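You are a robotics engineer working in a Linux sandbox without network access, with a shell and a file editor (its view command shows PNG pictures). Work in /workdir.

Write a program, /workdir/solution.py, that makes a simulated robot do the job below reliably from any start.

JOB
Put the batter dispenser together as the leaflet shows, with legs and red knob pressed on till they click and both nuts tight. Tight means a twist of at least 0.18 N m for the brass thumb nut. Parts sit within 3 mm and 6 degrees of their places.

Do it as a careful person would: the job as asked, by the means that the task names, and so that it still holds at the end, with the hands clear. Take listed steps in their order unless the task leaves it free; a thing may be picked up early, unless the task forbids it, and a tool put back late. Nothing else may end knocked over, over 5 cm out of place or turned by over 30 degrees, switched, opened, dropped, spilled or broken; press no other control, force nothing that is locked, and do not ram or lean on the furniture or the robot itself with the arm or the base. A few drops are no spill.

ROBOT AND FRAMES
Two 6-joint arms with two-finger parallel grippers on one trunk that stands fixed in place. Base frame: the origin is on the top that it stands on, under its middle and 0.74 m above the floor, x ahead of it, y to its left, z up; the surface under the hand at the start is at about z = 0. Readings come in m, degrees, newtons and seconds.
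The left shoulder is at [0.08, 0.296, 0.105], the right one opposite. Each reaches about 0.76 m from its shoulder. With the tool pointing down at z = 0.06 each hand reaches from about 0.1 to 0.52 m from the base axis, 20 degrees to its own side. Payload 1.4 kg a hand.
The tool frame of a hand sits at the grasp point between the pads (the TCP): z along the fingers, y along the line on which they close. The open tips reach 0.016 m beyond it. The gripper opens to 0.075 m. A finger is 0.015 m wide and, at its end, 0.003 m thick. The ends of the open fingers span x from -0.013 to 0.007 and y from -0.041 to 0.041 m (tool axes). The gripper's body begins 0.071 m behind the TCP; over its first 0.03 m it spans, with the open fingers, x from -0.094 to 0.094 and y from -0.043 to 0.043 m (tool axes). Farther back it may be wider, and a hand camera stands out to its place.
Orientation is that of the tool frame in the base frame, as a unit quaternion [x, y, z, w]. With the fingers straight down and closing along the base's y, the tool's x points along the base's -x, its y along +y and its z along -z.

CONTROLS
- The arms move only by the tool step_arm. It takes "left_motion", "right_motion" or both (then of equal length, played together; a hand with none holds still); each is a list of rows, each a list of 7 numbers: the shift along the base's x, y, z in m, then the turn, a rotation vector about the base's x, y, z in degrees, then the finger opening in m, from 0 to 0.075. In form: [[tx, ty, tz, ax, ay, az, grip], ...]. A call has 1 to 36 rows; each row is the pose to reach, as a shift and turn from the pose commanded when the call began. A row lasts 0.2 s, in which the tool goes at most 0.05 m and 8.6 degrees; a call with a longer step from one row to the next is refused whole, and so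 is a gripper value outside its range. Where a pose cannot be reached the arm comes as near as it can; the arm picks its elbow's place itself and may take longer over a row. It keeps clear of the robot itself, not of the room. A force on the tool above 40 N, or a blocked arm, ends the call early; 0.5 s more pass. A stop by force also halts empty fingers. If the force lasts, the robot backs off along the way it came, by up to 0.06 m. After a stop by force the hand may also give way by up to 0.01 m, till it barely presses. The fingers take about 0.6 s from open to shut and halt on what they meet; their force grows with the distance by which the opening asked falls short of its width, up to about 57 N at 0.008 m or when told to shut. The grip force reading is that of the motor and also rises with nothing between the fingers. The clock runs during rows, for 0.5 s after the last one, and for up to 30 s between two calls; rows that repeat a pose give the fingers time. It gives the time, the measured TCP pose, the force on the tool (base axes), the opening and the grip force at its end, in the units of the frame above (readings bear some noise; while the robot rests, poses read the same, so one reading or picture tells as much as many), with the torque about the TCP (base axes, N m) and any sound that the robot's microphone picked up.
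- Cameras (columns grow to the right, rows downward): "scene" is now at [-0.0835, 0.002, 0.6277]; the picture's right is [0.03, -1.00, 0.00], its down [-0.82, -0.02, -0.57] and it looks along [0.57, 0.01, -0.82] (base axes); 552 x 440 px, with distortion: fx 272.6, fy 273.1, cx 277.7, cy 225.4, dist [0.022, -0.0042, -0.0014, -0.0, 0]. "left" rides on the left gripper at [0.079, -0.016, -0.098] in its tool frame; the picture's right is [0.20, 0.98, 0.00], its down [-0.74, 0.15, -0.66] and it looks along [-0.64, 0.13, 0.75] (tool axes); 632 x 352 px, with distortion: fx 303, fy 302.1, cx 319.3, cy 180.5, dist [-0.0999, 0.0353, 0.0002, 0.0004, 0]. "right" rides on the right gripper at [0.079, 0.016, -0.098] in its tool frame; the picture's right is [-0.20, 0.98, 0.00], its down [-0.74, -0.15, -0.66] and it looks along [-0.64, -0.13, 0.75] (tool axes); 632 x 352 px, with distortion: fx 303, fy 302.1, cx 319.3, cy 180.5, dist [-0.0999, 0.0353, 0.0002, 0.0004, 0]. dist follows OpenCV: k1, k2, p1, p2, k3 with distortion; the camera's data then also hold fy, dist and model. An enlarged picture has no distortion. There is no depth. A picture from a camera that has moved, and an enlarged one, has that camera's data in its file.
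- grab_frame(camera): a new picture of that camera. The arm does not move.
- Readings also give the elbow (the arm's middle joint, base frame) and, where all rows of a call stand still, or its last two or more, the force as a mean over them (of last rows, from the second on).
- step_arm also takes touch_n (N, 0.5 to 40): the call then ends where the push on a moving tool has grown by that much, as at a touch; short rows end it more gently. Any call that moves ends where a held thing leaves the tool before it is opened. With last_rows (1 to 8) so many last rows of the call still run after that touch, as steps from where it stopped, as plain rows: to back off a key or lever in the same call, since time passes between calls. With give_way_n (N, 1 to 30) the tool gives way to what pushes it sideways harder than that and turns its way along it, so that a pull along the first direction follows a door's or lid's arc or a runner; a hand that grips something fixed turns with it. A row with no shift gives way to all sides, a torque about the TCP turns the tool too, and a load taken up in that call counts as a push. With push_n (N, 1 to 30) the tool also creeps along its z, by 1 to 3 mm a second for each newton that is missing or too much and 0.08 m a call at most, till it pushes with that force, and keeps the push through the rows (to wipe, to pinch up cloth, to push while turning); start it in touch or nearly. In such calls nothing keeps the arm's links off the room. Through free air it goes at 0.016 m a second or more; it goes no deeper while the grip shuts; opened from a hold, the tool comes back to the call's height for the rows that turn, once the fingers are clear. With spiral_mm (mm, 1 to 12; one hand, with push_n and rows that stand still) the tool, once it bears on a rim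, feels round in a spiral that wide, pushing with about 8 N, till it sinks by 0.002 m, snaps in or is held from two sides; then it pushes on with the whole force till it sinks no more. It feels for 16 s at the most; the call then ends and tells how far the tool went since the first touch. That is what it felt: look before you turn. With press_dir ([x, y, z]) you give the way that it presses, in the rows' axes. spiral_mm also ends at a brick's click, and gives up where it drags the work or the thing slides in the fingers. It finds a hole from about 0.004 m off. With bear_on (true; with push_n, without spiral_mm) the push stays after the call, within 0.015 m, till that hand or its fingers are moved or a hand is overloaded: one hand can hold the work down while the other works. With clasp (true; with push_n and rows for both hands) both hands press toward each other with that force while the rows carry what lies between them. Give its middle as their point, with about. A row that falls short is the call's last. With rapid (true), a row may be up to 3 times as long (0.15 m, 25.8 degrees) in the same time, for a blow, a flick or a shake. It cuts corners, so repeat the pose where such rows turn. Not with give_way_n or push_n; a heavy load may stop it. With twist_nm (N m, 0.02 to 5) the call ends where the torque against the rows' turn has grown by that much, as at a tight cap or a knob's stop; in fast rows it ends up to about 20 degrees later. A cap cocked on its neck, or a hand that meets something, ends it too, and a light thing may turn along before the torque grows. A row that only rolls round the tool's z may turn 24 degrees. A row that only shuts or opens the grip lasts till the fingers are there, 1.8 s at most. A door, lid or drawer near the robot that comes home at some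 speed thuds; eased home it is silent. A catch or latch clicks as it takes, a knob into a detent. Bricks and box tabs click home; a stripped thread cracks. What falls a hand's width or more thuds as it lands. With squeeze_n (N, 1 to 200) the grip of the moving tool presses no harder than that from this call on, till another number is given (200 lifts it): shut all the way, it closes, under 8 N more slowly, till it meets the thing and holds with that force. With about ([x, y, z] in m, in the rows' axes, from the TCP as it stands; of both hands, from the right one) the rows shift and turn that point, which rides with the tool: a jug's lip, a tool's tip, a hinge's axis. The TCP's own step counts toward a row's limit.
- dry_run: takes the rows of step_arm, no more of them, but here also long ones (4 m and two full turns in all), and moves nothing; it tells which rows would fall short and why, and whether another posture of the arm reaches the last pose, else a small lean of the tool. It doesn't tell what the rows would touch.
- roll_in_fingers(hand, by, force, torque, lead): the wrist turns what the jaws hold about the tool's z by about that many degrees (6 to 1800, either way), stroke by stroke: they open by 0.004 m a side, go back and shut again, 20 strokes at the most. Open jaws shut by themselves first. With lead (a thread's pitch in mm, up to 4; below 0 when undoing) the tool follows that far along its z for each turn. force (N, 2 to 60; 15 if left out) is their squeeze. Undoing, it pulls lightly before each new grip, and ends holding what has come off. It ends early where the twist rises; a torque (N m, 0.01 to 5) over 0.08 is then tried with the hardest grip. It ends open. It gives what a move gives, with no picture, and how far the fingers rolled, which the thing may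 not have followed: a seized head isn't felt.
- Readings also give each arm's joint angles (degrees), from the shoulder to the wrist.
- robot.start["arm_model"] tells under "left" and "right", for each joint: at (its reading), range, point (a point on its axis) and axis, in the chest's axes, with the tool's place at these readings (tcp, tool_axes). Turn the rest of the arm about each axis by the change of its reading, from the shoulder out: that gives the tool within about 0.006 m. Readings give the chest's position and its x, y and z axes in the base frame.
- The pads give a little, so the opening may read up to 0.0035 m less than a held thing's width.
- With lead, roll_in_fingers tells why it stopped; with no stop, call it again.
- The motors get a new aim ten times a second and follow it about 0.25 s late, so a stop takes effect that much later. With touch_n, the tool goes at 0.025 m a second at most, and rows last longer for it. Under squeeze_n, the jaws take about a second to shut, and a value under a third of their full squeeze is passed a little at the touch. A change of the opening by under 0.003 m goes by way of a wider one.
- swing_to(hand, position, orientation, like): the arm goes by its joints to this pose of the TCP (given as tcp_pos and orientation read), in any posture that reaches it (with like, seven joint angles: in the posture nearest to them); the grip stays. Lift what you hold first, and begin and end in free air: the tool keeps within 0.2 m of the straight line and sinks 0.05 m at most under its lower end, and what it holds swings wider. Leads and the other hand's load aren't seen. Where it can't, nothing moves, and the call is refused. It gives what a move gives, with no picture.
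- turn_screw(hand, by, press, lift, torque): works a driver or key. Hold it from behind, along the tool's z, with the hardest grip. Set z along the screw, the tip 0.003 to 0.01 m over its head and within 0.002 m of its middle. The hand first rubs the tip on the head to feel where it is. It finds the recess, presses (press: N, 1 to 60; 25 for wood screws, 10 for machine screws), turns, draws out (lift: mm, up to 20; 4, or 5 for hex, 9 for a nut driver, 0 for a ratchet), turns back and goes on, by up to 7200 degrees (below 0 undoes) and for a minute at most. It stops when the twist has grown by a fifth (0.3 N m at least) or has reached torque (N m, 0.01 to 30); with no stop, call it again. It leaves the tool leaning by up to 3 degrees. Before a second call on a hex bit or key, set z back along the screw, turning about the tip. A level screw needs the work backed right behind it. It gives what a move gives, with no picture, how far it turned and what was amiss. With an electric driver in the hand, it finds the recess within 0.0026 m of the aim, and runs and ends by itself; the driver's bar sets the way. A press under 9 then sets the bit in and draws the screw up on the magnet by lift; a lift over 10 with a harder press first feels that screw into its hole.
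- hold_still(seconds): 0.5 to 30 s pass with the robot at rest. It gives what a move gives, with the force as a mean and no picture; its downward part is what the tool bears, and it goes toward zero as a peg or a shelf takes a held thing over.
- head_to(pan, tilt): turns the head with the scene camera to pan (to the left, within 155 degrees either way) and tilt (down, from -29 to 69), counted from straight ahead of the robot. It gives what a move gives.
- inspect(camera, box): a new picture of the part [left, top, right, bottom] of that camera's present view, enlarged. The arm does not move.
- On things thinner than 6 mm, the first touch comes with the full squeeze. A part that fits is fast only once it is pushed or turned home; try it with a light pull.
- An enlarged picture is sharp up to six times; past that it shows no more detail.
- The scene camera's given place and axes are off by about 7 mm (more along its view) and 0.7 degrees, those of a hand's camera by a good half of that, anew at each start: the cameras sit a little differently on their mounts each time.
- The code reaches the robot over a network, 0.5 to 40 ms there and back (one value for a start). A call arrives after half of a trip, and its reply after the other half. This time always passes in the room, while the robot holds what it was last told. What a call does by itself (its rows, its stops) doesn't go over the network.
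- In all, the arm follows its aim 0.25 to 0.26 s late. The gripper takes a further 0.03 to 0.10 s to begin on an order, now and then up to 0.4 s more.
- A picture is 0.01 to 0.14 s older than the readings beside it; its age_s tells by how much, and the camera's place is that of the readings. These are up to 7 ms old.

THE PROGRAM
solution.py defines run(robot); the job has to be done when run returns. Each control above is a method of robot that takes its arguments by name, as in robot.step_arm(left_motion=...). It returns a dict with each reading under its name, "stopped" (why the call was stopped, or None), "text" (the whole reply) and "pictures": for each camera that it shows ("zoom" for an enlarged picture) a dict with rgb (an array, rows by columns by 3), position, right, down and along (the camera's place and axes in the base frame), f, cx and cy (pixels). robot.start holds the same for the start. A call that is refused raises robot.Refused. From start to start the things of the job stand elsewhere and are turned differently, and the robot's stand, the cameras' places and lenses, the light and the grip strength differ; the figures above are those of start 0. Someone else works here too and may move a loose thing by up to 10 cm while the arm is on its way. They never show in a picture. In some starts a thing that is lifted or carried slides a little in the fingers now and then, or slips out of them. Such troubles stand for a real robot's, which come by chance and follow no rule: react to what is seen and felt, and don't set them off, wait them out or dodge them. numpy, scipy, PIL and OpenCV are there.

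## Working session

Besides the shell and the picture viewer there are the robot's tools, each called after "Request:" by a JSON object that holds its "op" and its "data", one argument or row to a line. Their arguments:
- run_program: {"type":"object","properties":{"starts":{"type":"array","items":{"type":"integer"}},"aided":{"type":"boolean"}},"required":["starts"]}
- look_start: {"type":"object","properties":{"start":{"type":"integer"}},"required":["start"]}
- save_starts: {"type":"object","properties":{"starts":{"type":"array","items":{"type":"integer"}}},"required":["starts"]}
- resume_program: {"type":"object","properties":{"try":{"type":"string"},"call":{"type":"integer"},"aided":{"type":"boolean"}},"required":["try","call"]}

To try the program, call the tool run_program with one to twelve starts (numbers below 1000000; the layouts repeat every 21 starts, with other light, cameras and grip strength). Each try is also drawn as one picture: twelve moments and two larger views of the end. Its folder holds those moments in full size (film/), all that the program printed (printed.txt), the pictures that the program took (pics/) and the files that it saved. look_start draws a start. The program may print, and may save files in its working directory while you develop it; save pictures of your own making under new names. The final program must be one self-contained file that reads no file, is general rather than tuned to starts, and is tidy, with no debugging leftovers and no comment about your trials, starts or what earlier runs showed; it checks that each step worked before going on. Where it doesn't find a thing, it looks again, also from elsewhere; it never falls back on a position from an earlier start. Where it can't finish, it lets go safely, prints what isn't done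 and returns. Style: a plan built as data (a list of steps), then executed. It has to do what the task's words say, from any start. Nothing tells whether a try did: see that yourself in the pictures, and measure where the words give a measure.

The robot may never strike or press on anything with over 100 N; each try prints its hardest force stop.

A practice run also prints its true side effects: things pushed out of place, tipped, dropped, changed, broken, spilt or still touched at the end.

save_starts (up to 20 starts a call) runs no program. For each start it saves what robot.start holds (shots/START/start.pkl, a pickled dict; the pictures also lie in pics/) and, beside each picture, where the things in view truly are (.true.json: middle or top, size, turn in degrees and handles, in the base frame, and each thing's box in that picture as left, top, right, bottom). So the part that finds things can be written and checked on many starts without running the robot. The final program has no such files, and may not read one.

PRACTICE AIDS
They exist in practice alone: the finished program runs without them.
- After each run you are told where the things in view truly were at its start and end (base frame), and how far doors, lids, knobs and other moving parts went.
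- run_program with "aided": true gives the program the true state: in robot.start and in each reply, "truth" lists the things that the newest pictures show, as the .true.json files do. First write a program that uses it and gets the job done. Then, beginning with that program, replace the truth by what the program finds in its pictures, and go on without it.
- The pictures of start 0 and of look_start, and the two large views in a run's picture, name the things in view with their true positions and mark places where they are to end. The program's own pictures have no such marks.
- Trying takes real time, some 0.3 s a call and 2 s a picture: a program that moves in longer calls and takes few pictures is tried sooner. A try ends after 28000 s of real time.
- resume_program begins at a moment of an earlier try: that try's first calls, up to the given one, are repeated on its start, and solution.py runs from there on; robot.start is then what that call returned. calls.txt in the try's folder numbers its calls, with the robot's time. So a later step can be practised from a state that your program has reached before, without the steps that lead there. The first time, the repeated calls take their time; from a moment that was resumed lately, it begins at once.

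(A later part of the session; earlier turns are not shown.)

```bash
cd /workdir && cat src/10_geometry.py src/20_shapes.py
```

```text
"""Puts the batter dispenser together as its leaflet shows.

Parts are found with the scene camera and measured by fitting the edges of their shapes to the
pictures. Each arm learns its own pose error from views of the dispenser's base. Every move is
checked against a model of the table, and every step is checked by sight before the next begins.
Lengths are in metres and angles in degrees; only the shapes are written in millimetres.
"""
import copy
from collections import namedtuple
from contextlib import contextmanager, nullcontext, suppress
from functools import lru_cache
from itertools import product

import cv2
import numpy as np
from scipy.linalg import block_diag
from scipy.sparse.csgraph import dijkstra
from scipy.spatial import ConvexHull
from scipy.spatial.transform import Rotation

MM = 1e-3
UP = np.array([0.0, 0.0, 1.0])
norm = np.linalg.norm


class Setback(Exception):
    """A step did not work out; it may be tried again."""


# ---------------------------------------------------------------- geometry

def rx(a):
    c, s = np.cos(np.radians(a)), np.sin(np.radians(a))
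    return np.array([[1, 0, 0], [0, c, -s], [0, s, c]])


def ry(a):
    c, s = np.cos(np.radians(a)), np.sin(np.radians(a))
    return np.array([[c, 0, s], [0, 1, 0], [-s, 0, c]])


def rz(a):
    c, s = np.cos(np.radians(a)), np.sin(np.radians(a))
    return np.array([[c, -s, 0], [s, c, 0], [0, 0, 1]])


def pose(p=(0, 0, 0), R=np.eye(3)):
    T = np.eye(4)
    T[:3, :3], T[:3, 3] = R, p
    return T


def inv(T):
    return pose(-T[:3, :3].T @ T[:3, 3], T[:3, :3].T)


def apply(T, points):
    return np.asarray(points) @ T[:3, :3].T + T[:3, 3]


def unit(v):
    v = np.asarray(v, float)
    return v / (norm(v, axis=-1, keepdims=True) + 1e-12)


def wrap(a):
    return (a + 180) % 360 - 180


def heading(v):
    return np.degrees(np.arctan2(v[1], v[0]))


def lean(T):
    return np.degrees(np.arccos(np.clip(T[2, 2], -1, 1)))


def raised(T, height):
    return pose(UP * height) @ T


def twist(x):
    """Pose from a shift and a rotation vector in radians."""
    return pose(x[:3], Rotation.from_rotvec(x[3:]).as_matrix())


def untwist(T):
    return np.r_[T[:3, 3], Rotation.from_matrix(T[:3, :3]).as_rotvec()]


def between(A, B):
    """Shift and turn, along the base's axes, that lead from pose A to pose B."""
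    turn = Rotation.from_matrix(B[:3, :3] @ A[:3, :3].T).as_rotvec(degrees=True)
    return np.r_[B[:3, 3] - A[:3, 3], turn]


def shifted(A, d):
    return pose(A[:3, 3] + d[:3], Rotation.from_rotvec(d[3:], degrees=True).as_matrix() @ A[:3, :3])


def line(A, B, step=0.02, turn=6.0):
    d = between(A, B)
    n = int(max(norm(d[:3]) / step, norm(d[3:]) / turn)) + 1
    return [shifted(A, d * k / n) for k in range(1, n + 1)]


def about(point, R):
    """Rotation R about a point."""
    return pose(point - R @ point, R)


def align(a, b):
    """Smallest rotation that takes direction a to direction b."""
    axis = np.cross(unit(a), unit(b))
    return Rotation.from_rotvec(unit(axis) * np.arctan2(norm(axis), unit(a) @ unit(b))).as_matrix()


def adjoint(T):
    """Carries a small twist from frame T into the frame that T is given in."""
    R = T[:3, :3]
    return np.block([[R, np.cross(T[:3, 3], R.T).T], [np.zeros((3, 3)), R]])


def doubt(mm, degrees, pivot=(0, 0, 0)):
    """Covariance of a pose that may be off by a shift and by a turn about a pivot."""
    A = adjoint(pose(pivot))
    return A @ np.diag(np.r_[np.ones(3) * mm * MM, np.radians(np.ones(3) * degrees)] ** 2) @ A.T


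# ---------------------------------------------------------------- kinematics
# Joints: swivel, shoulder, elbow, wrist pitch, wrist yaw, roll; side is 1 for left, -1 for right.

JOINT_LOW = np.array([-135, -70, 25, -88, -88, -118])
JOINT_HIGH = np.array([135, 110, 172, 88, 88, 118])
WRIST_TO_TCP = np.array([0.044, 0, 0.1663])


def shoulder(side):
    return np.array([0.06, 0.3 * side, 0.105])


def chain(side, q):
    """Frames of the upper arm, forearm, wrist and tool."""
    upper = pose(shoulder(side), rz(q[0])) @ pose([0.02, 0, 0], ry(q[1]))
    fore = upper @ pose([0, 0, 0.264], ry(q[2]))
    wrist = fore @ pose([-0.06, 0, 0.245], ry(q[3]))
    R = rx(q[4]) @ rz(q[5])
    return upper, fore, wrist, wrist @ pose(R @ WRIST_TO_TCP + [0, 0, 0.074], R)


def joints(side, T):
    """Joint angles for a tool pose; NaN where it is out of reach."""
    w = T[:3, 3] - T[:3, :3] @ WRIST_TO_TCP - shoulder(side)
    swivel = heading(w)
    M = rz(-swivel) @ T[:3, :3]
    pitch = np.arctan2(M[0, 2], M[2, 2]) % (2 * np.pi)
    r, z = np.hypot(w[0], w[1]) - 0.02 - 0.074 * np.sin(pitch), w[2] - 0.074 * np.cos(pitch)
    fore = np.hypot(0.06, 0.245)
    c = (r * r + z * z - 0.264 ** 2 - fore ** 2) / (2 * 0.264 * fore)
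    if abs(c) > 1:
        return np.full(6, np.nan)
    bend = np.arccos(c)
    a = np.arctan2(r, z) - np.arctan2(fore * np.sin(bend), 0.264 + fore * c)
    b = bend + np.arctan2(0.06, 0.245)
    rest = [a, b, pitch - a - b, -np.arcsin(np.clip(M[1, 2], -1, 1)), np.arctan2(M[1, 0], M[1, 1])]
    return np.r_[swivel, np.degrees(rest)]


def slack(q):
    """Degrees left to the nearest joint limit; a wrist near the swivel axis counts as one."""
    if np.isnan(q[0]):
        return -99.0
    a, b, c = np.radians(np.cumsum(q[1:4]))
    out = 0.02 + 0.264 * np.sin(a) + 0.245 * np.sin(b) - 0.06 * np.cos(b) + 0.074 * np.sin(c)
    return min((q - JOINT_LOW).min(), (JOINT_HIGH - q).min(), (out - 0.04) * 250)


def tool_pose(point, azimuth, tilt, pad=(0, 0, 0)):
    """Tool tilted from straight down toward an azimuth, jaws level, with its spot `pad` at `point`."""
    return pose(point, rz(azimuth) @ ry(180 - tilt)) @ pose(-np.asarray(pad, float))


# ---------------------------------------------------------------- solids

Edges = namedtuple("Edges", "point along outward weight dark")


def joined(pieces):
    return Edges(*map(np.concatenate, zip(*pieces)))


class Solid:
    """A body with edges to look for (unless its weight is 0), that hides things and takes up room."""

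    def __init__(self, frame, centre, radius, dark=False, weight=1.0, crease=0.6):
        self.frame, self.centre, self.radius = frame, centre, radius
        self.dark, self.weight, self.crease = dark, weight, crease

    def moved(self, T):
        other = copy.copy(self)
        other.frame, other.centre = T @ self.frame, apply(T, self.centre)
        return other

    def edges(self, eye, step):
        e = joined(self.own_edges(apply(inv(self.frame), eye), step))
        R = self.frame[:3, :3].T
        return apply(self.frame, e.point), e.along @ R, e.outward @ R, e.weight * self.weight, e.dark * self.dark

    def hides(self, points, eye):
        ray = unit(points - eye)
        near = norm(np.cross(self.centre - eye, ray), axis=1) < self.radius
        if near.any():
            back = inv(self.frame)
            near[near] = self.own_hides(apply(back, points[near]), apply(back, eye))
        return near

    def distance(self, points):
        return self.own_distance(apply(inv(self.frame), points))


class Turned(Solid):
    """Solid of revolution; its profile of (r, z) runs out along the bottom, up, and in along the top.
    All edges but its upright sides count `ends` times."""

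    def __init__(self, profile, at=(0, 0), ends=1, **looks):
        self.p, self.ends = np.array(profile, float) * MM, ends
        self.d = np.roll(self.p, -1, 0) - self.p
        self.n = unit(np.c_[self.d[:, 1], -self.d[:, 0]])
        middle = (self.p[:, 1].min() + self.p[:, 1].max()) / 2
        frame = pose([at[0] * MM, at[1] * MM, 0])
        super().__init__(frame, frame[:3, 3] + UP * middle, norm(self.p - [0, middle], axis=1).max(), **looks)

    def own_edges(self, eye, step):
        for i, (r, z) in enumerate(self.p):
            a, b = self.n[i - 1], self.n[i]
            if r > 0:
                t = np.linspace(0, 2 * np.pi, max(16, int(2 * np.pi * r / step)), endpoint=False)
                u = np.c_[np.cos(t), np.sin(t), 0 * t]
                P, before, after = u * r + UP * z, u * a[0] + UP * a[1], u * b[0] + UP * b[1]
                faces = ((eye - P) * before).sum(1) > 0, ((eye - P) * after).sum(1) > 0
                convex, rim = a[0] * b[1] > a[1] * b[0], faces[0] != faces[1]
                crease = (a @ b < 0.8) * self.crease * (1 if convex else 0.5)
                weight = np.where(rim, convex, faces[0] * crease) * min(1, 2 * np.pi * r / step / len(t))
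                yield P, np.cross(UP, u), unit(before + after), weight * self.ends, rim
            if b[0] > 0.05 and r + self.d[i, 0] / 2 > 0:
                c = (b[0] * r - b[1] * (eye[2] - z)) / (b[0] * np.hypot(eye[0], eye[1]) + 1e-12)
                n = int(norm(self.d[i]) / step) + 1
                k, one = (np.arange(n)[:, None] + 0.5) / n, np.ones((n, 1))
                for t in np.arctan2(eye[1], eye[0]) + np.array([1, -1]) * np.arccos(c) if abs(c) < 1 else ():
                    u = np.array([np.cos(t), np.sin(t), 0])
                    d = u * self.d[i, 0] + UP * self.d[i, 1]
                    weight = one[:, 0] * (self.ends if self.d[i, 0] else 1)
                    yield u * r + UP * z + k * d, one * unit(d), one * (u * b[0] + UP * b[1]), weight, one[:, 0]

    def own_hides(self, P, eye):
        d, hit = eye - P, np.zeros(len(P), bool)
        with np.errstate(all="ignore"):
            for (r0, z0), (dr, dz) in zip(self.p, self.d):
                if dz == 0:
                    t = (z0 - P[:, 2]) / d[:, 2]
                    r = norm(P[:, :2] + t[:, None] * d[:, :2], axis=1)
                    hit |= (t > 0) & (t < 1) & (abs(r - r0 - dr / 2) < abs(dr) / 2)
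                elif r0 + dr / 2 > 0:
                    m, n = r0 + dr / dz * (P[:, 2] - z0), dr / dz * d[:, 2]
                    a, b = (d[:, :2] ** 2).sum(1) - n * n, (P[:, :2] * d[:, :2]).sum(1) - m * n
                    root = np.sqrt(b * b - a * ((P[:, :2] ** 2).sum(1) - m * m))
                    for t in ((root - b) / a, (-root - b) / a):
                        hit |= (t > 0) & (t < 1) & (abs(P[:, 2] + t * d[:, 2] - z0 - dz / 2) < abs(dz) / 2)
        return hit

    def own_distance(self, P):
        w = np.c_[np.hypot(P[:, 0], P[:, 1]), P[:, 2]][:, None] - self.p
        t = np.clip((w * self.d).sum(2) / (self.d ** 2).sum(1), 0, 1)
        crossed = ((w[..., 1] < 0) != (w[..., 1] < self.d[:, 1])) & ((w * self.n).sum(2) * self.d[:, 1] < 0)
        return norm(w - t[..., None] * self.d, axis=2).min(1) * np.where(crossed.sum(1) % 2, -1, 1)


class Hull(Solid):
    """Convex solid round the given corners."""

    def __init__(self, corners, **looks):
        V = np.array(corners, float) * MM
        hull = ConvexHull(V)
        N = hull.equations[:, :3]
        self.planes = np.unique(hull.equations.round(6), axis=0)
        self.lines = [(*V[np.delete(hull.simplices[i], k)], N[i], N[j]) for i in range(len(N))
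                      for k, j in enumerate(hull.neighbors[i]) if j > i and N[i] @ N[j] < 0.9999]
        super().__init__(pose(), V.mean(0), norm(V - V.mean(0), axis=1).max(), **looks)

    def own_edges(self, eye, step):
        A, B, a, b = map(np.array, zip(*self.lines))
        faces = ((eye - A) * a).sum(1) > 0, ((eye - A) * b).sum(1) > 0
        rim = faces[0] != faces[1]
        weight = np.where(rim, 1, faces[0] * ((a * b).sum(1) < 0.8) * self.crease)
        n = (norm(B - A, axis=1) / step).astype(int) + 1
        i = np.repeat(np.arange(len(n)), n)
        k = (np.arange(len(i)) - (np.cumsum(n) - n)[i] + 0.5) / n[i]
        yield A[i] + k[:, None] * (B - A)[i], unit(B - A)[i], unit(a + b)[i], weight[i], rim[i]

    def own_hides(self, P, eye):
        d = (eye - P) @ self.planes[:, :3].T
        d[abs(d) < 1e-12] = 1e-12
        t = -(P @ self.planes[:, :3].T + self.planes[:, 3]) / d
        return np.where(d < 0, t, 0).max(1).clip(0) < np.where(d > 0, t, 1).min(1).clip(None, 1)

    def own_distance(self, P):
        return (P @ self.planes[:, :3].T + self.planes[:, 3]).max(1)


class Balls(Solid):
    """A rough body made of balls, given as rows of x, y, z and radius in metres."""

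    def __init__(self, rows):
        self.at, self.r = rows[:, :3], rows[:, 3]
        centre = self.at.mean(0)
        super().__init__(pose(), centre, (norm(self.at - centre, axis=1) + self.r).max(), weight=0)

    def own_hides(self, P, eye):
        c = self.at - eye
        t = np.clip(unit(P - eye) @ c.T, 0, norm(P - eye, axis=1)[:, None])
        return ((c * c).sum(1) - 2 * t * (unit(P - eye) @ c.T) + t * t < self.r ** 2).any(1)

    def own_distance(self, P):
        squares = (P * P).sum(1)[:, None] - 2 * P @ self.at.T + (self.at ** 2).sum(1)
        return (np.sqrt(squares.clip(0)) - self.r).min(1)


def box(xs, ys, zs, **looks):
    return Hull([(x, y, z) for x in xs for y in ys for z in zs], **looks)


def tube(inner, outer, low, high, **more):
    return Turned([(inner, low), (outer, low), (outer, high), (inner, high)], **more)


def bore(radius, z, **more):
    """The mouth of a hole in a level face."""
    return tube(radius, radius + 0.01, z - 0.01, z + 0.01, **more)


def moved(solids, T):
    return [s.moved(T) for s in solids]


# ---------------------------------------------------------------- the parts (millimetres, z up)

SOCKETS = [70 * rz(a)[:2, 0] for a in (90, 205, 335)]
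STUDS = [(0, 61), (0, -61)]
BLOCK_HOLES = (-72, -24, 24, 72)
PLATE = [(70.5 * np.sign(rz(q + 45)[0, 0]) + 15.1 * rz(q + a)[0, 0],
          66.5 * np.sign(rz(q + 45)[1, 0]) + 15.1 * rz(q + a)[1, 0] + 10)
         for q in (0, 90, 180, 270) for a in range(0, 91, 15)]

SHAPES = {
    "base": [Hull([(x, y, z) for x, y in PLATE for z in (0.9, 9.7)]),
             tube(28.5, 31.3, 9.7, 14, dark=True, crease=0)]
    + [Turned([(4.1, 9.7), (10, 9.7), (10, 23.2), (9.3, 24), (5, 24), (4.1, 22.3)], at=s) for s in SOCKETS],
    "cup": [Turned([(0, 0.6), (27, 0.6), (27, 35.4), (23.8, 35.4), (23.8, 3), (0, 3)])],
    "leg": [Turned([(0, 0), (2.3, 0), (3.9, 3.7), (3.9, 12), (5.9, 12), (5.9, 117.6), (3.9, 117.6),
                    (3.9, 126.3), (2.3, 130), (0, 130)], crease=0.2, ends=3)],
    "ring": [tube(53.2, 61.8, 0.6, 11.3, dark=True), box((62, 75.8), (-15.8, 15.8), (0.6, 11.5), dark=True)]
    + [tube(4.6, 10.2, 0.4, 11.7, at=s, dark=True) for s in SOCKETS]
    + [Hull([(x, s * y, z) for x in (62, 75.8)
             for y, z in ((10.2, 11.5), (15.8, 11.5), (15.8, 28), (13, 28), (10.2, 24.5))], dark=True)
       for s in (1, -1)],
    "funnel": [Turned([(7, 3), (10.5, 3), (10.5, 18), (51.6, 60), (51.6, 74), (59.2, 74), (59.2, 76), (51.6, 76),
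                       (51.6, 115), (51.1, 115), (51.1, 61.2), (7, 18.5)], crease=0.4),
               box((51.6, 81.5), (-9.1, 9.1), (82, 93.6), weight=0.5),
               Hull([(x, s * y, z) for x in (81.5, 145.5) for s in (1, -1)
                     for y, z in ((7.2, 79.2), (9.3, 81.3), (9.3, 94.2), (7.2, 96.3))], dark=True, crease=0)]
    + [box((-9.8, 9.8), (np.sign(y) * 51.6, np.sign(y) * 71), (110.3, 115)) for _, y in STUDS]
    + [Turned([(0, 115), (2.85, 115), (2.85, 136.1), (1.9, 137), (0, 137)], at=s, weight=1.5) for s in STUDS],
    "plunger": [Turned([(0, 0), (3, 0), (4.9, 4), (4.9, 18), (9.9, 18), (9.9, 28), (4.95, 33.3), (4.95, 137.6),
                        (3, 137.6), (3, 145.8), (1.3, 148), (0, 148)], crease=0.2, ends=3)],
    "bar": [box((-71, 71), (-9.8, 9.8), (0.1, 10.1), dark=True), bore(5.4, 10.1)]
    + [bore(3.5, 10.1, at=(y, 0)) for _, y in STUDS],
    "nut": [Turned([(3.15, 0.2), (10, 0.2), (10, 3), (12.7, 3), (12.7, 12.8), (3.15, 12.8)])],
    "knob": [Turned([(0, 0), (8.6, 0), (12.7, 3), (14.8, 8), (15, 13), (14.8, 18), (12.9, 22), (8.2, 25), (0, 25)],
                    crease=0)],
    "block": [box((-100, 100), (-28, 28), (0, 22))],
    "rest": [Turned([(54, 0), (64, 0), (64, 3), (58, 3), (58, 74), (54, 74)])],
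    "leaflet": [Hull([(x, y + d, z) for x in (-210, 210) for y, z in ((-96, 1), (52, 265)) for d in (0, 2)]),
                Hull([(x, y, z) for x in (-200, 200) for y, z in ((-85, 0), (96, 0), (58, 250))], weight=0)],
}


def fingers(opening):
    """Both fingers in the tool frame, each a slim tip on a thick root."""
    solids = []
    for side in (1, -1):
        tip, waist, root = ([(x, side * (opening / MM / 2 + y), z) for x, y, z in section] for section in (
            ((6.3, 0, 14.3), (-4.4, 0, 14.2), (6.8, 2.7, 15.2), (-3, 2.7, 14.2)),
            ((6.5, 0, -12.8), (-27.3, 0, -12.8), (6.8, 7.7, -12.8), (-20, 6, -12.8)),
            ((6.9, 0, -58), (-65.6, 0, -58), (6.8, 26.6, -58), (-50, 20, -58))))
        solids += [Hull(tip + waist, dark=True, crease=0), Hull(waist + root, dark=True, crease=0)]
    return solids


PALM = box((-60, 8), (-45, 45), (-110, -63.5), weight=0)


def ball_row(first, last, count):
    return np.linspace(first, last, count) * MM


# Balls that fill the robot's links, each in the frame of its link; the finger's y counts from its pad.
FINGER_BALLS = np.vstack([ball_row((5, 1.6, 13.8, 1.8), (3, 3.8, -13, 4), 6),
                          ball_row((-3, 1.6, 13.4, 1.8), (-23, 3.3, -13, 3.5), 7),
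                          ball_row((-4, 2.5, 2, 2.5), (-10, 3.5, -13, 3.5), 3),
                          ball_row((1, 6, -22, 6.5), (-5, 13, -54, 13), 4),
                          ball_row((-14, 5.5, -22, 5.5), (-29, 12, -54, 12), 4),
                          ball_row((-29, 5, -22, 5), (-54, 11, -54, 11), 4),
                          ball_row((-72, 11, -64, 13), (-84, 11, -68, 12), 2)])
HAND_BALLS = np.vstack([ball_row((-76, y, -84, 20), (-12, y, -84, 20), 4) for y in (-26, 0, 26)]
                       + [ball_row((-44, 0, -112, 31), (-44, 0, -170, 31), 3)])
CAMERA_BALLS = np.vstack([ball_row((79, -16, -98, 13), (88, -18, -109, 14), 2),
                          ball_row((66, -14, -116, 10), (0, -5, -138, 10), 5)])
LINK_BALLS = (ball_row((0, 0, 60, 45), (0, 0, 264, 55), 5),
              ball_row((-55, 0, 40, 50), (-60, 0, 245, 42), 6),
              np.vstack([ball_row((0, 0, 30, 40), (-45, 0, 60, 36), 2), ball_row((-78, 0, 74, 44), (-78, 0, 74, 44), 1)]))
FEET = [tube(0, 50, 0, 60, at=(-5, 0), weight=0)] \
    + [tube(0, 48, 0, 140, at=(60, y), weight=0) for y in (300, -300)] \
    + [box((10, 92), (y - 102, y + 102), (0, 6), weight=0) for y in (300, -300)]
MAST = Hull([(x + dx, y, z) for x, z in ((0, 60), (-170, 620)) for dx in (-22, 22) for y in (-22, 22)], weight=0)
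WALL = box((730, 800), (-1000, 1000), (0, 1000), weight=0)
```

```bash
cd /workdir && cat src/30_vision.py src/50_table.py src/60_grasps.py
```

```text
# ---------------------------------------------------------------- fitting shapes to pictures

FAINT_EDGE = 0.012
Sight = namedtuple("Sight", "T score info")


def camera_pose(picture):
    u, _, vt = np.linalg.svd(np.array([picture["right"], picture["down"], picture["along"]]).T)
    return pose(picture["position"], u @ vt)


class View:
    """A picture without distortion, taken from camera pose T."""

    def __init__(self, picture, T):
        self.rgb, self.T, self.f = picture["rgb"], T, picture["f"]
        self.centre = np.array([picture["cx"], picture["cy"]])
        self.size = np.array(self.rgb.shape[1::-1])
        light = np.log(cv2.GaussianBlur(self.rgb.astype(np.float32), (0, 0), 0.9) + 25)
        r, g, b = cv2.split(cv2.GaussianBlur(light, (0, 0), 0.8))
        planes = np.dstack([light @ np.float32([0.3, 0.5, 0.2]), 1.5 * (r - b), 1.5 * (r + b - 2 * g)])
        self.gx, self.gy = cv2.Sobel(planes, -1, 1, 0, scale=1 / 8), cv2.Sobel(planes, -1, 0, 1, scale=1 / 8)
        self.field = None

    def pixel(self, P):
        """Pixel of points given in the camera's frame."""
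        return P[..., :2] / P[..., 2:] * self.f + self.centre

    def outline(self, solids, T, blockers=(), gap=5):
        """Edge points, in their own frame, that solids at pose T show in this view."""
        eye = apply(inv(T), self.T[:3, 3])
        step = max(gap * min(norm(eye - s.centre) for s in solids) / self.f, 0.4 * MM)
        e = joined([s.edges(eye, step) for s in solids if s.weight])
        P = apply(inv(self.T) @ T, e.point)
        uv = self.pixel(P)
        seen = (e.weight > 0) & (P[:, 2] > 0.02) & (uv > 3).all(1) & (uv < self.size - 4).all(1)
        lifted = e.point + 0.2 * MM * e.outward
        for s in solids:
            seen[seen] = ~s.hides(lifted[seen], eye)
        lifted = apply(T, lifted)
        for s in blockers:
            seen[seen] = ~s.hides(lifted[seen], self.T[:3, 3])
        return Edges(*(a[seen] for a in e))

    def project(self, e, T):
        """Pixels of edge points, their outward normals, and how a twist of T moves them along those."""
        C = inv(self.T) @ T
        P = apply(C, e.point)
        uv = self.pixel(P)
        t = unit(self.pixel(apply(C, e.point + 1e-4 * e.along)) - uv)
        n = np.c_[t[:, 1], -t[:, 0]]
        n[((self.pixel(apply(C, e.point + 1e-4 * e.outward)) - uv) * n).sum(1) < 0] *= -1
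        g = np.c_[n, -(n * P[:, :2]).sum(1) / P[:, 2]] * self.f / P[:, 2:] @ C[:3, :3]
        return uv, n, np.c_[g, np.cross(e.point, g)]

    def match(self, uv, n, dark, reach):
        """Offset along each normal to the likeliest edge, and how clear and sharp that edge is (0 to 1)."""
        k = np.arange(-reach - 3, reach + 3.01, 0.5)
        at = (uv[:, None] + k[:, None] * n[:, None]).astype(np.float32)
        gx, gy = (cv2.remap(g, at[..., 0], at[..., 1], cv2.INTER_LINEAR) for g in (self.gx, self.gy))
        across, along = gx * n[:, None, :1] + gy * n[:, None, 1:], gy * n[:, None, :1] - gx * n[:, None, 1:]
        a, b = (across ** 2).sum(2), (along ** 2).sum(2)
        clear = np.clip((a - 3 * b) / (a + b + FAINT_EDGE ** 2), 0, 1)
        clear[dark[:, None] * across[..., 0] < 0] *= 0.1
        m = np.sqrt(a)
        beside = np.minimum(np.roll(m, 5, 1), np.roll(m, -5, 1))
        clear *= np.clip(1.8 * (1 - beside / (m + 1e-9)), 0, 1)
        peak = (m >= np.roll(m, 1, 1)) & (m > np.roll(m, -1, 1)) & (abs(k) <= reach + 0.5)
        merit = peak * clear * m ** 0.35 * np.exp(-0.5 * (k / reach) ** 2)
        i, j = np.arange(len(uv)), merit.argmax(1)
        left, middle, right = m[i, j - 1], m[i, j], m[i, j + 1]
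        fine = np.clip(0.25 * (left - right) / (left - 2 * middle + right - 1e-9), -0.25, 0.25)
        return k[j] + fine, clear[i, j] * (merit.max(1) > 0)

    def slide(self, e, T, reach, count):
        """The best places for an outline that slides over the picture, as (merit, pose)."""
        if self.field is None:
            xx, yy, xy = (self.gx ** 2).sum(2), (self.gy ** 2).sum(2), (self.gx * self.gy).sum(2)
            total = xx + yy + (1.5 * FAINT_EDGE) ** 2
            field = np.dstack([(xx - yy) / total, 2 * xy / total, self.gx[..., 0] / total ** 0.5,
                               self.gy[..., 0] / total ** 0.5])
            self.field = cv2.GaussianBlur(field, (0, 0), 1.5)[::2, ::2]
        uv, n, _ = self.project(e, T)
        c = apply(inv(self.T) @ T, e.point.mean(0))
        r = int(reach * self.f / c[2] / 2) + 1
        field = cv2.copyMakeBorder(self.field, r, r + 1, r, r + 1, cv2.BORDER_CONSTANT)
        wanted = np.c_[n[:, 0] ** 2 - n[:, 1] ** 2, 2 * n[:, 0] * n[:, 1], n * e.dark[:, None]]
        weight = e.weight / ((n @ n.T) ** 8 @ e.weight + 0.05 * e.weight.sum()) ** 0.7
        wanted *= (weight / (1 + 0.5 * e.dark) / weight.sum())[:, None]
        merit = np.zeros((2 * r + 1, 2 * r + 1), np.float32)
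        for (u, v), w in zip(np.round(uv / 2).astype(int), wanted.astype(np.float32)):
            merit += field[v:v + 2 * r + 1, u:u + 2 * r + 1] @ w
        peaks = np.argwhere(merit >= cv2.dilate(merit, np.ones((7, 7), np.uint8)))
        for v, u in sorted(peaks, key=lambda p: -merit[p[0], p[1]])[:count]:
            to = c + np.array([u - r, v - r, 0]) * 2 * c[2] / self.f
            yield merit[v, u], self.T @ pose(R=align(c, to)) @ inv(self.T) @ T

    def refine(self, solids, T, guess, cover, blockers=(), reaches=(6, 4, 3, 2, 2), gap=5):
        """Pulls the pose T onto the picture's edges, held by the prior (guess, cover).
        All edges may lie a little too far out or in; that bias is fitted along with the pose."""
        prior = np.linalg.inv(cover)
        for reach in reaches:
            e = self.outline(solids, T, blockers, gap)
            if len(e.point) < 12:
                return Sight(guess, 0.0, np.zeros((6, 6)))
            uv, n, J = self.project(e, T)
            d, clear = self.match(uv, n, e.dark, reach)
            slop = max(1.0, 0.2 * MM * self.f / norm(apply(T, e.point.mean(0)) - self.T[:3, 3]))
            left, off = d, untwist(inv(guess) @ T)
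            for scale in (reach, reach / 2, reach / 4, reach / 4):
                w = clear * e.weight / (1 + (left / scale) ** 2) ** 2 / (4 * max(scale, 0.7) ** 2)
                share = w / (w.sum() + (0.4 * slop) ** -2)
                weighted = (J - share @ J) * w[:, None]
                info = weighted.T @ J
                x = np.linalg.solve(info + prior, weighted.T @ d - prior @ off)
                left = d - J @ x - share @ (d - J @ x)
            T = T @ twist(x)
        return Sight(T, np.average(clear * np.exp(-0.5 * ((d - J @ x) / slop) ** 2), weights=e.weight), info)

    def shrunk(self, factor):
        rgb = cv2.resize(self.rgb, None, fx=1 / factor, fy=1 / factor, interpolation=cv2.INTER_AREA)
        cx, cy = (self.centre + 0.5) / factor - 0.5
        return View({"rgb": rgb, "f": self.f / factor, "cx": cx, "cy": cy}, self.T)

    def places(self, solids, guesses, reach, blockers, count):
        """The likeliest poses up to `reach` beside the guessed ones, each with its guess."""
        found = []
        for T in guesses:
            e = self.outline(solids, T, blockers, gap=3)
            if len(e.point) >= 12:
                found += [(merit, start, T) for merit, start in self.slide(e, T, reach, count)]
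        return [place[1:] for place in sorted(found, key=lambda p: -p[0])[:count]]

    def locate(self, solids, guesses, cover, reach, blockers=(), tries=3):
        """Finds solids up to `reach` beside one of the guessed poses: first in a coarse picture,
        then in this one, where the best fit is shaken out of any false hold along its long edges."""
        def best(view, starts, *settings):
            fits = [(view.refine(solids, T, guess, cover, blockers, *settings), guess) for T, guess in starts]
            return sorted(fits, key=lambda f: -merit_of(*f, cover))

        uv = self.project(self.outline(solids, guesses[0], blockers), guesses[0])[0]
        if len(uv) < 12:
            return Sight(guesses[0], 0.0, np.zeros((6, 6)))
        coarse = self.shrunk(np.clip(round(norm(uv - uv.mean(0), axis=1).max() / 70), 1, 3))
        rough = best(coarse, coarse.places(solids, guesses, reach, blockers, tries), (5, 3, 2), 3)
        sight, guess = best(self, [(s.T, T) for s, T in rough[:2]] + [(guesses[0], guesses[0])])[0]
        shaken = best(self, [(T, guess) for T, _ in self.places(solids, [sight.T], min(reach, 0.007), blockers, 3)])
        return max([sight] + [s for s, _ in shaken], key=lambda s: merit_of(s, guess, cover))

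    def floor(self, T, height=0.0):
        """Pose T stood upright and slid along the line of sight to the given height."""
        eye, ray = self.T[:3, 3], T[:3, 3] - self.T[:3, 3]
        return pose(eye + ray * (height - eye[2]) / ray[2], rz(heading(T[:3, 0])))


def merit_of(sight, guess, cover):
    """A sight's score, less a share of its squared distance from the guess in standard deviations."""
    off = untwist(inv(guess) @ sight.T)
    return sight.score - 0.008 * off @ np.linalg.solve(cover, off)


def turned(T, angles):
    return [T @ pose(R=rz(a)) for a in angles]


def carried(cover, T):
    """A covariance given in frame T, as seen from the frame that T is given in."""
    return adjoint(T) @ cover @ adjoint(T).T


def blurred(info, cover):
    """Information that is left once noise of the given covariance is added."""
    return info @ np.linalg.inv(np.eye(6) + cover @ info)


def fuse(guess, cover, sights):
    """The pose that agrees best with a prior and with several sights."""
    terms = [Sight(guess, 1.0, np.linalg.inv(cover))] + list(sights)
    T = guess
    for _ in range(4):
        pull = sum(s.info @ untwist(inv(s.T) @ T) for s in terms)
        T = T @ twist(-np.linalg.solve(sum(s.info for s in terms), pull))
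    return T


# ---------------------------------------------------------------- the table and the ways over it

PARKED = np.array([15, -48, 108, 15, 0, 0])
# The robot keeps its hands well away from its own body: a gap to that counts as less room than it is.
SHYNESS = np.array([(-50, 5, 38, 52), (-50, 3, 15, 60)]) * MM
RIDES_ON = {"leg": "block", "plunger": "block", "funnel": "rest"}


class Thing:
    """Something at pose T; it is not `sure` while it has been missed there and not yet found again."""

    def __init__(self, kind, T, fitted=False):
        self.kind, self.T, self.fitted, self.sure, self.tight = kind, T, fitted, True, False

    def solids(self):
        return moved(SHAPES[self.kind], self.T)


@lru_cache(None)
def skin(kind):
    """Points about a centimetre apart on the surface of a part."""
    points = np.vstack([s.edges(np.array([1, 0, 0.5]), 0.01)[0] for s in SHAPES[kind]])
    return points[np.unique(np.round(points / 0.01), axis=0, return_index=True)[1]]


def gaps(balls, solids, far=0.06):
    """Distance, up to `far`, from each ball to the nearest of the solids."""
    flat = balls.reshape(-1, 4)
    gap = np.full(len(flat), far)
    for s in solids:
        near = ((flat[:, :3] - s.centre) ** 2).sum(1) < (s.radius + flat[:, 3] + gap.clip(0)) ** 2
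        if near.any():
            gap[near] = np.minimum(gap[near], s.distance(flat[near, :3]) - flat[near, 3])
    return gap.reshape(balls.shape[:-1])


def above_table(balls):
    return balls[..., 2] - balls[..., 3]


class Table:
    """What is known to be on the table, and moves that keep clear of it."""

    def __init__(self, rig):
        self.rig, self.things = rig, []
        self.random = np.random.default_rng(0)

    def all(self, kind, fitted=None):
        return [t for t in self.things if t.kind == kind and fitted in (None, t.fitted)]

    def solids(self, without=()):
        for arm in self.rig.arms:
            if arm.held:
                arm.held.T = arm.tool() @ arm.grip
        return [s for t in self.things if t not in without for s in t.solids()]

    def blockers(self, camera, without=()):
        without = [*without, *(t for t in self.things if not t.sure)]
        return self.solids(without) + FEET + [s for arm in self.rig.arms for s in arm.blockers(camera)]

    def group(self, thing):
        """A thing that stands on the table, followed by those that it carries."""
        held = [arm.held for arm in self.rig.arms]

        def carrier(t):
            under = self.all("base" if t.fitted else RIDES_ON.get(t.kind))
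            rides = under and t not in held and lean(t.T) < 20 \
                and (t.fitted or abs(apply(inv(under[0].T), t.T[:3, 3])[1]) < 0.01 and t.T[2, 3] < 0.02)
            return under[0] if rides else t

        foot = carrier(thing)
        return [foot] + [t for t in self.things if carrier(t) is foot and t is not foot]

    def miss(self, thing):
        for t in self.group(thing):
            t.sure = False
        return Setback(f"the {thing.kind} is not where it was")

    def clearance(self, arm, qs, opening, without=(), close=(), other=None):
        """Room that an arm and its load have at each of the joint readings, and the room between
        its fingers and the table or the `close` solids, which they are meant to come near."""
        links, hand = map(np.array, zip(*(arm.balls(q, opening) for q in qs)))
        count, size = 2 * len(FINGER_BALLS) if close else 0, hand.shape[1]
        if arm.held and arm.held not in without:
            load = np.array([apply(arm.frames(q)[3] @ arm.grip, skin(arm.held.kind)) for q in qs])
            hand = np.concatenate([hand, np.dstack([load, np.full(load.shape[:2], 2 * MM)])], axis=1)
        partner = self.rig.other(arm)
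        things = self.solids([*without, arm.held, partner.held if other is not None else None]) + [MAST, WALL]
        things += [Balls(b) for b in partner.balls(partner.q() if other is None else other, partner.opening)]
        upper = links[:, None, :len(LINK_BALLS[0])]
        own = norm(hand[:, :, None, :3] - upper[..., :3], axis=3) - hand[:, :, None, 3] - upper[..., 3]
        body = np.concatenate([links[:, 2:], hand[:, count:]], axis=1)
        shy = np.interp(gaps(hand[:, :size], FEET + [MAST]).min(1), *SHYNESS)
        room = np.min([gaps(hand[:, :count + 1], things).min(1), gaps(body, things + list(close)).min(1),
                       above_table(body).min(1), 2 * gaps(hand, FEET).min(1), shy, 2 * own.min((1, 2))], axis=0)
        tips = hand[:, :count + 1]
        return room, np.minimum(gaps(tips, close), above_table(tips)).min(1)

    def escape(self, arm, q):
        """Joint readings along the best short way from q into the open, on which nothing comes closer."""
        T, shares = arm.frames(q)[3], np.linspace(0, 1, 17)
        ways = [[arm.solve(P @ pose(-0.16 * k * UP * back)) for k in shares for P in [raised(T, 0.16 * k * up)]]
                for up, back in ((1, 0), (0.7, 0.5), (0, 1))]
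        ways += [q + np.outer(45 * shares, [0, *way, 0, 0]) for way in ((-1, 0, 0), (-1, 0.5, 0), (0, -1, 0))]
        best = (-1, [q])
        for qs in map(np.array, ways):
            qs = qs[np.minimum.accumulate([*map(slack, qs)]) >= min(3, slack(q) - 1)]
            room = self.clearance(arm, qs, arm.opening)[0]
            value = np.where(np.minimum.accumulate(room) > min(room[0] - 2 * MM, 0.02), room.clip(None, 0.052), -1)
            value -= 0.0003 * np.arange(len(qs))
            if value.max() > best[0]:
                best = (value.max(), qs[:value.argmax() + 1])
        return best[1]

    def route(self, arm, goal):
        """Joint readings along a clear way to the goal, which keeps its distance between its ends."""
        first, last = self.escape(arm, arm.q()), self.escape(arm, goal)[::-1]
        ends = np.array([first[-1], last[0]])
        tips = np.array([chain(arm.side, q)[3][:3, 3] for q in ends])
        given = self.clearance(arm, ends, arm.opening)[0] - 3 * MM
        least = min(3, slack(ends[0]) - 1, slack(ends[1]) - 1)

        def free(qs, margin):
            away = norm(np.array([chain(arm.side, q)[3][:3, 3] for q in qs])[:, None] - tips, axis=2)
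            need = np.minimum(margin, (given + 4 * margin * away).min(1))
            return (self.clearance(arm, qs, arm.opening)[0] >= need) & (np.array([*map(slack, qs)]) >= least)

        def leg(a, b):
            return np.linspace(a, b, int(norm((b - a) * JOINT_WEIGHT) / 2.5) + 3)[1:]

        lifts = [end + k * np.array([0, *way, 0, 0]) for end in ends for k in (10, 25)
                 for way in ((-1, 0, 0), (0, -1, 0), (-1, 0.5, 0), (-1, 1, -1))]
        for margin, count in ((0.045, 20), (0.03, 40), (0.015, 60)):
            mix = self.random.uniform(-0.3, 1.3, (count, 1)).clip(0, 1)
            scatter = self.random.normal([0, -18, -5, -10, 0, 0], [12, 15, 15, 18, 15, 15], (count, 6))
            nodes = np.vstack([lifts, ends[0] + mix * (ends[1] - ends[0]) + scatter])
            nodes = np.vstack([ends, nodes[free(nodes, margin)]])
            cost, checked = norm((nodes[:, None] - nodes) * JOINT_WEIGHT, axis=2) + 5, set()
            for _ in range(4 * count):
                before, way = dijkstra(cost, indices=0, return_predecessors=True)[1], [1]
                while way[0] > 0:
                    way.insert(0, before[way[0]])
                if way[0] < 0:
                    break
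                for i, j in zip(way, way[1:]):
                    if (i, j) not in checked and not free(leg(nodes[i], nodes[j]), margin).all():
                        cost[i, j] = cost[j, i] = np.inf
                        break
                    checked.add((i, j))
                else:
                    return np.vstack([first, *(leg(nodes[i], nodes[j]) for i, j in zip(way, way[1:])), last])
        raise Setback(f"no clear way for the {arm.name} arm")

    def go(self, arm, goal):
        if slack(goal) < 0:
            raise Setback(f"out of the {arm.name} arm's reach")
        if abs(goal - arm.q()).max() > 2.5:
            arm.follow(self.route(arm, goal), 0.7 if arm.held else 1.0)
            arm.local, arm.aim = pose(), arm.read

    def reach(self, arm, T):
        """Takes the tool to a pose elsewhere, where the arm's present local correction doesn't apply."""
        self.go(arm, arm.solve(arm.local @ T))

    def park(self, arm):
        self.go(arm, parked(arm))


def parked(arm):
    return PARKED * [arm.side, 1, 1, 1, 1, 1.0]


# ---------------------------------------------------------------- choosing grasps

Handling = namedtuple("Handling", "grasps turns width opening lift")
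Site = namedtuple("Site", "T lift")
Hold = namedtuple("Hold", "merit arm grasp turns")
ROUND = range(0, 360, 10)
TILTS = (-24, -12, 0, 12, 20, 28, 34, 40, 45, 49, 54, 60, 68)
BACK_OFF = pose([0, 0, -0.045])


def side_grasps(height, pad, offsets=(0,)):
    """Tool poses, in a part's frame, that take it from both sides."""
    return [tool_pose(np.array([x, 0, height]) * MM, 0, tilt, np.array(pad) * MM) for x in offsets for tilt in TILTS]


def wall_grasps(radius, height, pad, angles):
    """Tool poses that pinch a round wall."""
    return [tool_pose(rz(a) @ [radius * MM, 0, height * MM], a + way, tilt, np.array(pad) * MM)
            for a in angles for way in (90, -90) for tilt in TILTS]


HANDLING = {
    "cup": Handling(side_grasps(24, (0, 0, 6)), ROUND, 0.054, OPEN, 0.015),
    "leg": Handling(side_grasps(62, (-3, 0, 2)), ROUND, 0.012, 0.024, 0.03),
    "ring": Handling(wall_grasps(57.5, 9.3, (2, 0, 10.5), (28, 45, 62, 118, 133, 148, 163, 178, 232, 247, 262,
                                                          277, 292, 307)), (0,), 0.009, 0.026, 0.02),
    "funnel": Handling(wall_grasps(51.4, 108, (0, 0, 5), (20, 35, 50, 62, 118, 130, 145, 160, 180, 200, 215, 230,
                                                         242, 298, 310, 325, 340)), (0,), 0.002, 0.022, 0.09),
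    "plunger": Handling(side_grasps(127, (-1, 0, 4)), ROUND, 0.010, 0.024, 0.035),
    "bar": Handling(side_grasps(9, (2, 0, 10.5), (-25, 0, 25)), (0, 180), 0.020, 0.040, 0.015),
    "nut": Handling(side_grasps(10.3, (1.5, 0, 10)), ROUND, 0.026, 0.044, 0.015),
    "knob": Handling(side_grasps(13, (0, 0, 8)), ROUND, 0.030, 0.048, 0.015),
}


def tilt_of(grasp):
    return np.degrees(np.arctan2(-grasp[2, 0], -grasp[2, 2]))


def rate(table, arm, thing, site, grasps, turns):
    """Merit of each grasp of a thing at a site, for each turn about its axis; below 0 it can't be done."""
    merit, cells, qs = np.full((len(grasps), len(turns)), -1.0), [], []
    for i, grasp in enumerate(grasps):
        for j, turn in enumerate(turns):
            at = site.T @ pose(R=rz(turn)) @ grasp
            if slack(arm.solve(at)) > 3:
                way = [arm.solve(P) for P in (at, at @ BACK_OFF, raised(at, site.lift))]
                if min(map(slack, way)) > 3:
                    cells.append((i, j))
                    qs += way
    if cells:
        close = [t for t in table.things if t is not thing and (t.fitted or t.kind in ("block", "rest"))]
        solids = [s for t in close for s in t.solids()] + moved(SHAPES[thing.kind], site.T)
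        room, fine = table.clearance(arm, qs, HANDLING[thing.kind].opening, close + [thing], solids,
                                     parked(table.rig.other(arm)))
        room, fine, spare = (np.reshape(v, (-1, 3)).min(1) for v in (room, fine, [*map(slack, qs)]))
        worst = np.min([(room - 3 * MM) / (12 * MM), (fine - 0.3 * MM) / MM, (spare - 3) / 8], axis=0)
        tilt = np.array([tilt_of(grasps[i]) for i, _ in cells])
        bonus = spare.clip(0, 40) / 400 + 3 * room.clip(0, 0.04) + (70 - abs(tilt - 10)) / 200
        trust = np.reshape([*map(arm.trust, qs)], (-1, 3)).min(1)
        merit[tuple(np.transpose(cells))] = np.where(worst > 0, worst.clip(0, 1) * (0.7 + bonus) * trust, -1)
    return merit


def best_hold(table, thing, sites, arms):
    """The arm and grasp that serve best at all the sites, with the turn to take at each."""
    grasps, turns = HANDLING[thing.kind][:2]
    best = Hold(0, None, None, None)
    for arm in arms:
        left, merits = np.arange(len(grasps)), []
        for site in sites:
            merits.append(np.full((len(grasps), len(turns)), -1.0))
            merits[-1][left] = rate(table, arm, thing, site, [grasps[i] for i in left], turns)
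            left = left[merits[-1][left].max(1) > 0]
        each = np.max(merits, axis=2)
        total = 0.8 * each.min(0) + 0.2 * each.mean(0)
        i = total.argmax()
        if each[:, i].min() > 0 and total[i] > best.merit:
            best = Hold(total[i], arm, grasps[i], [turns[m[i].argmax()] for m in merits])
    return best
```

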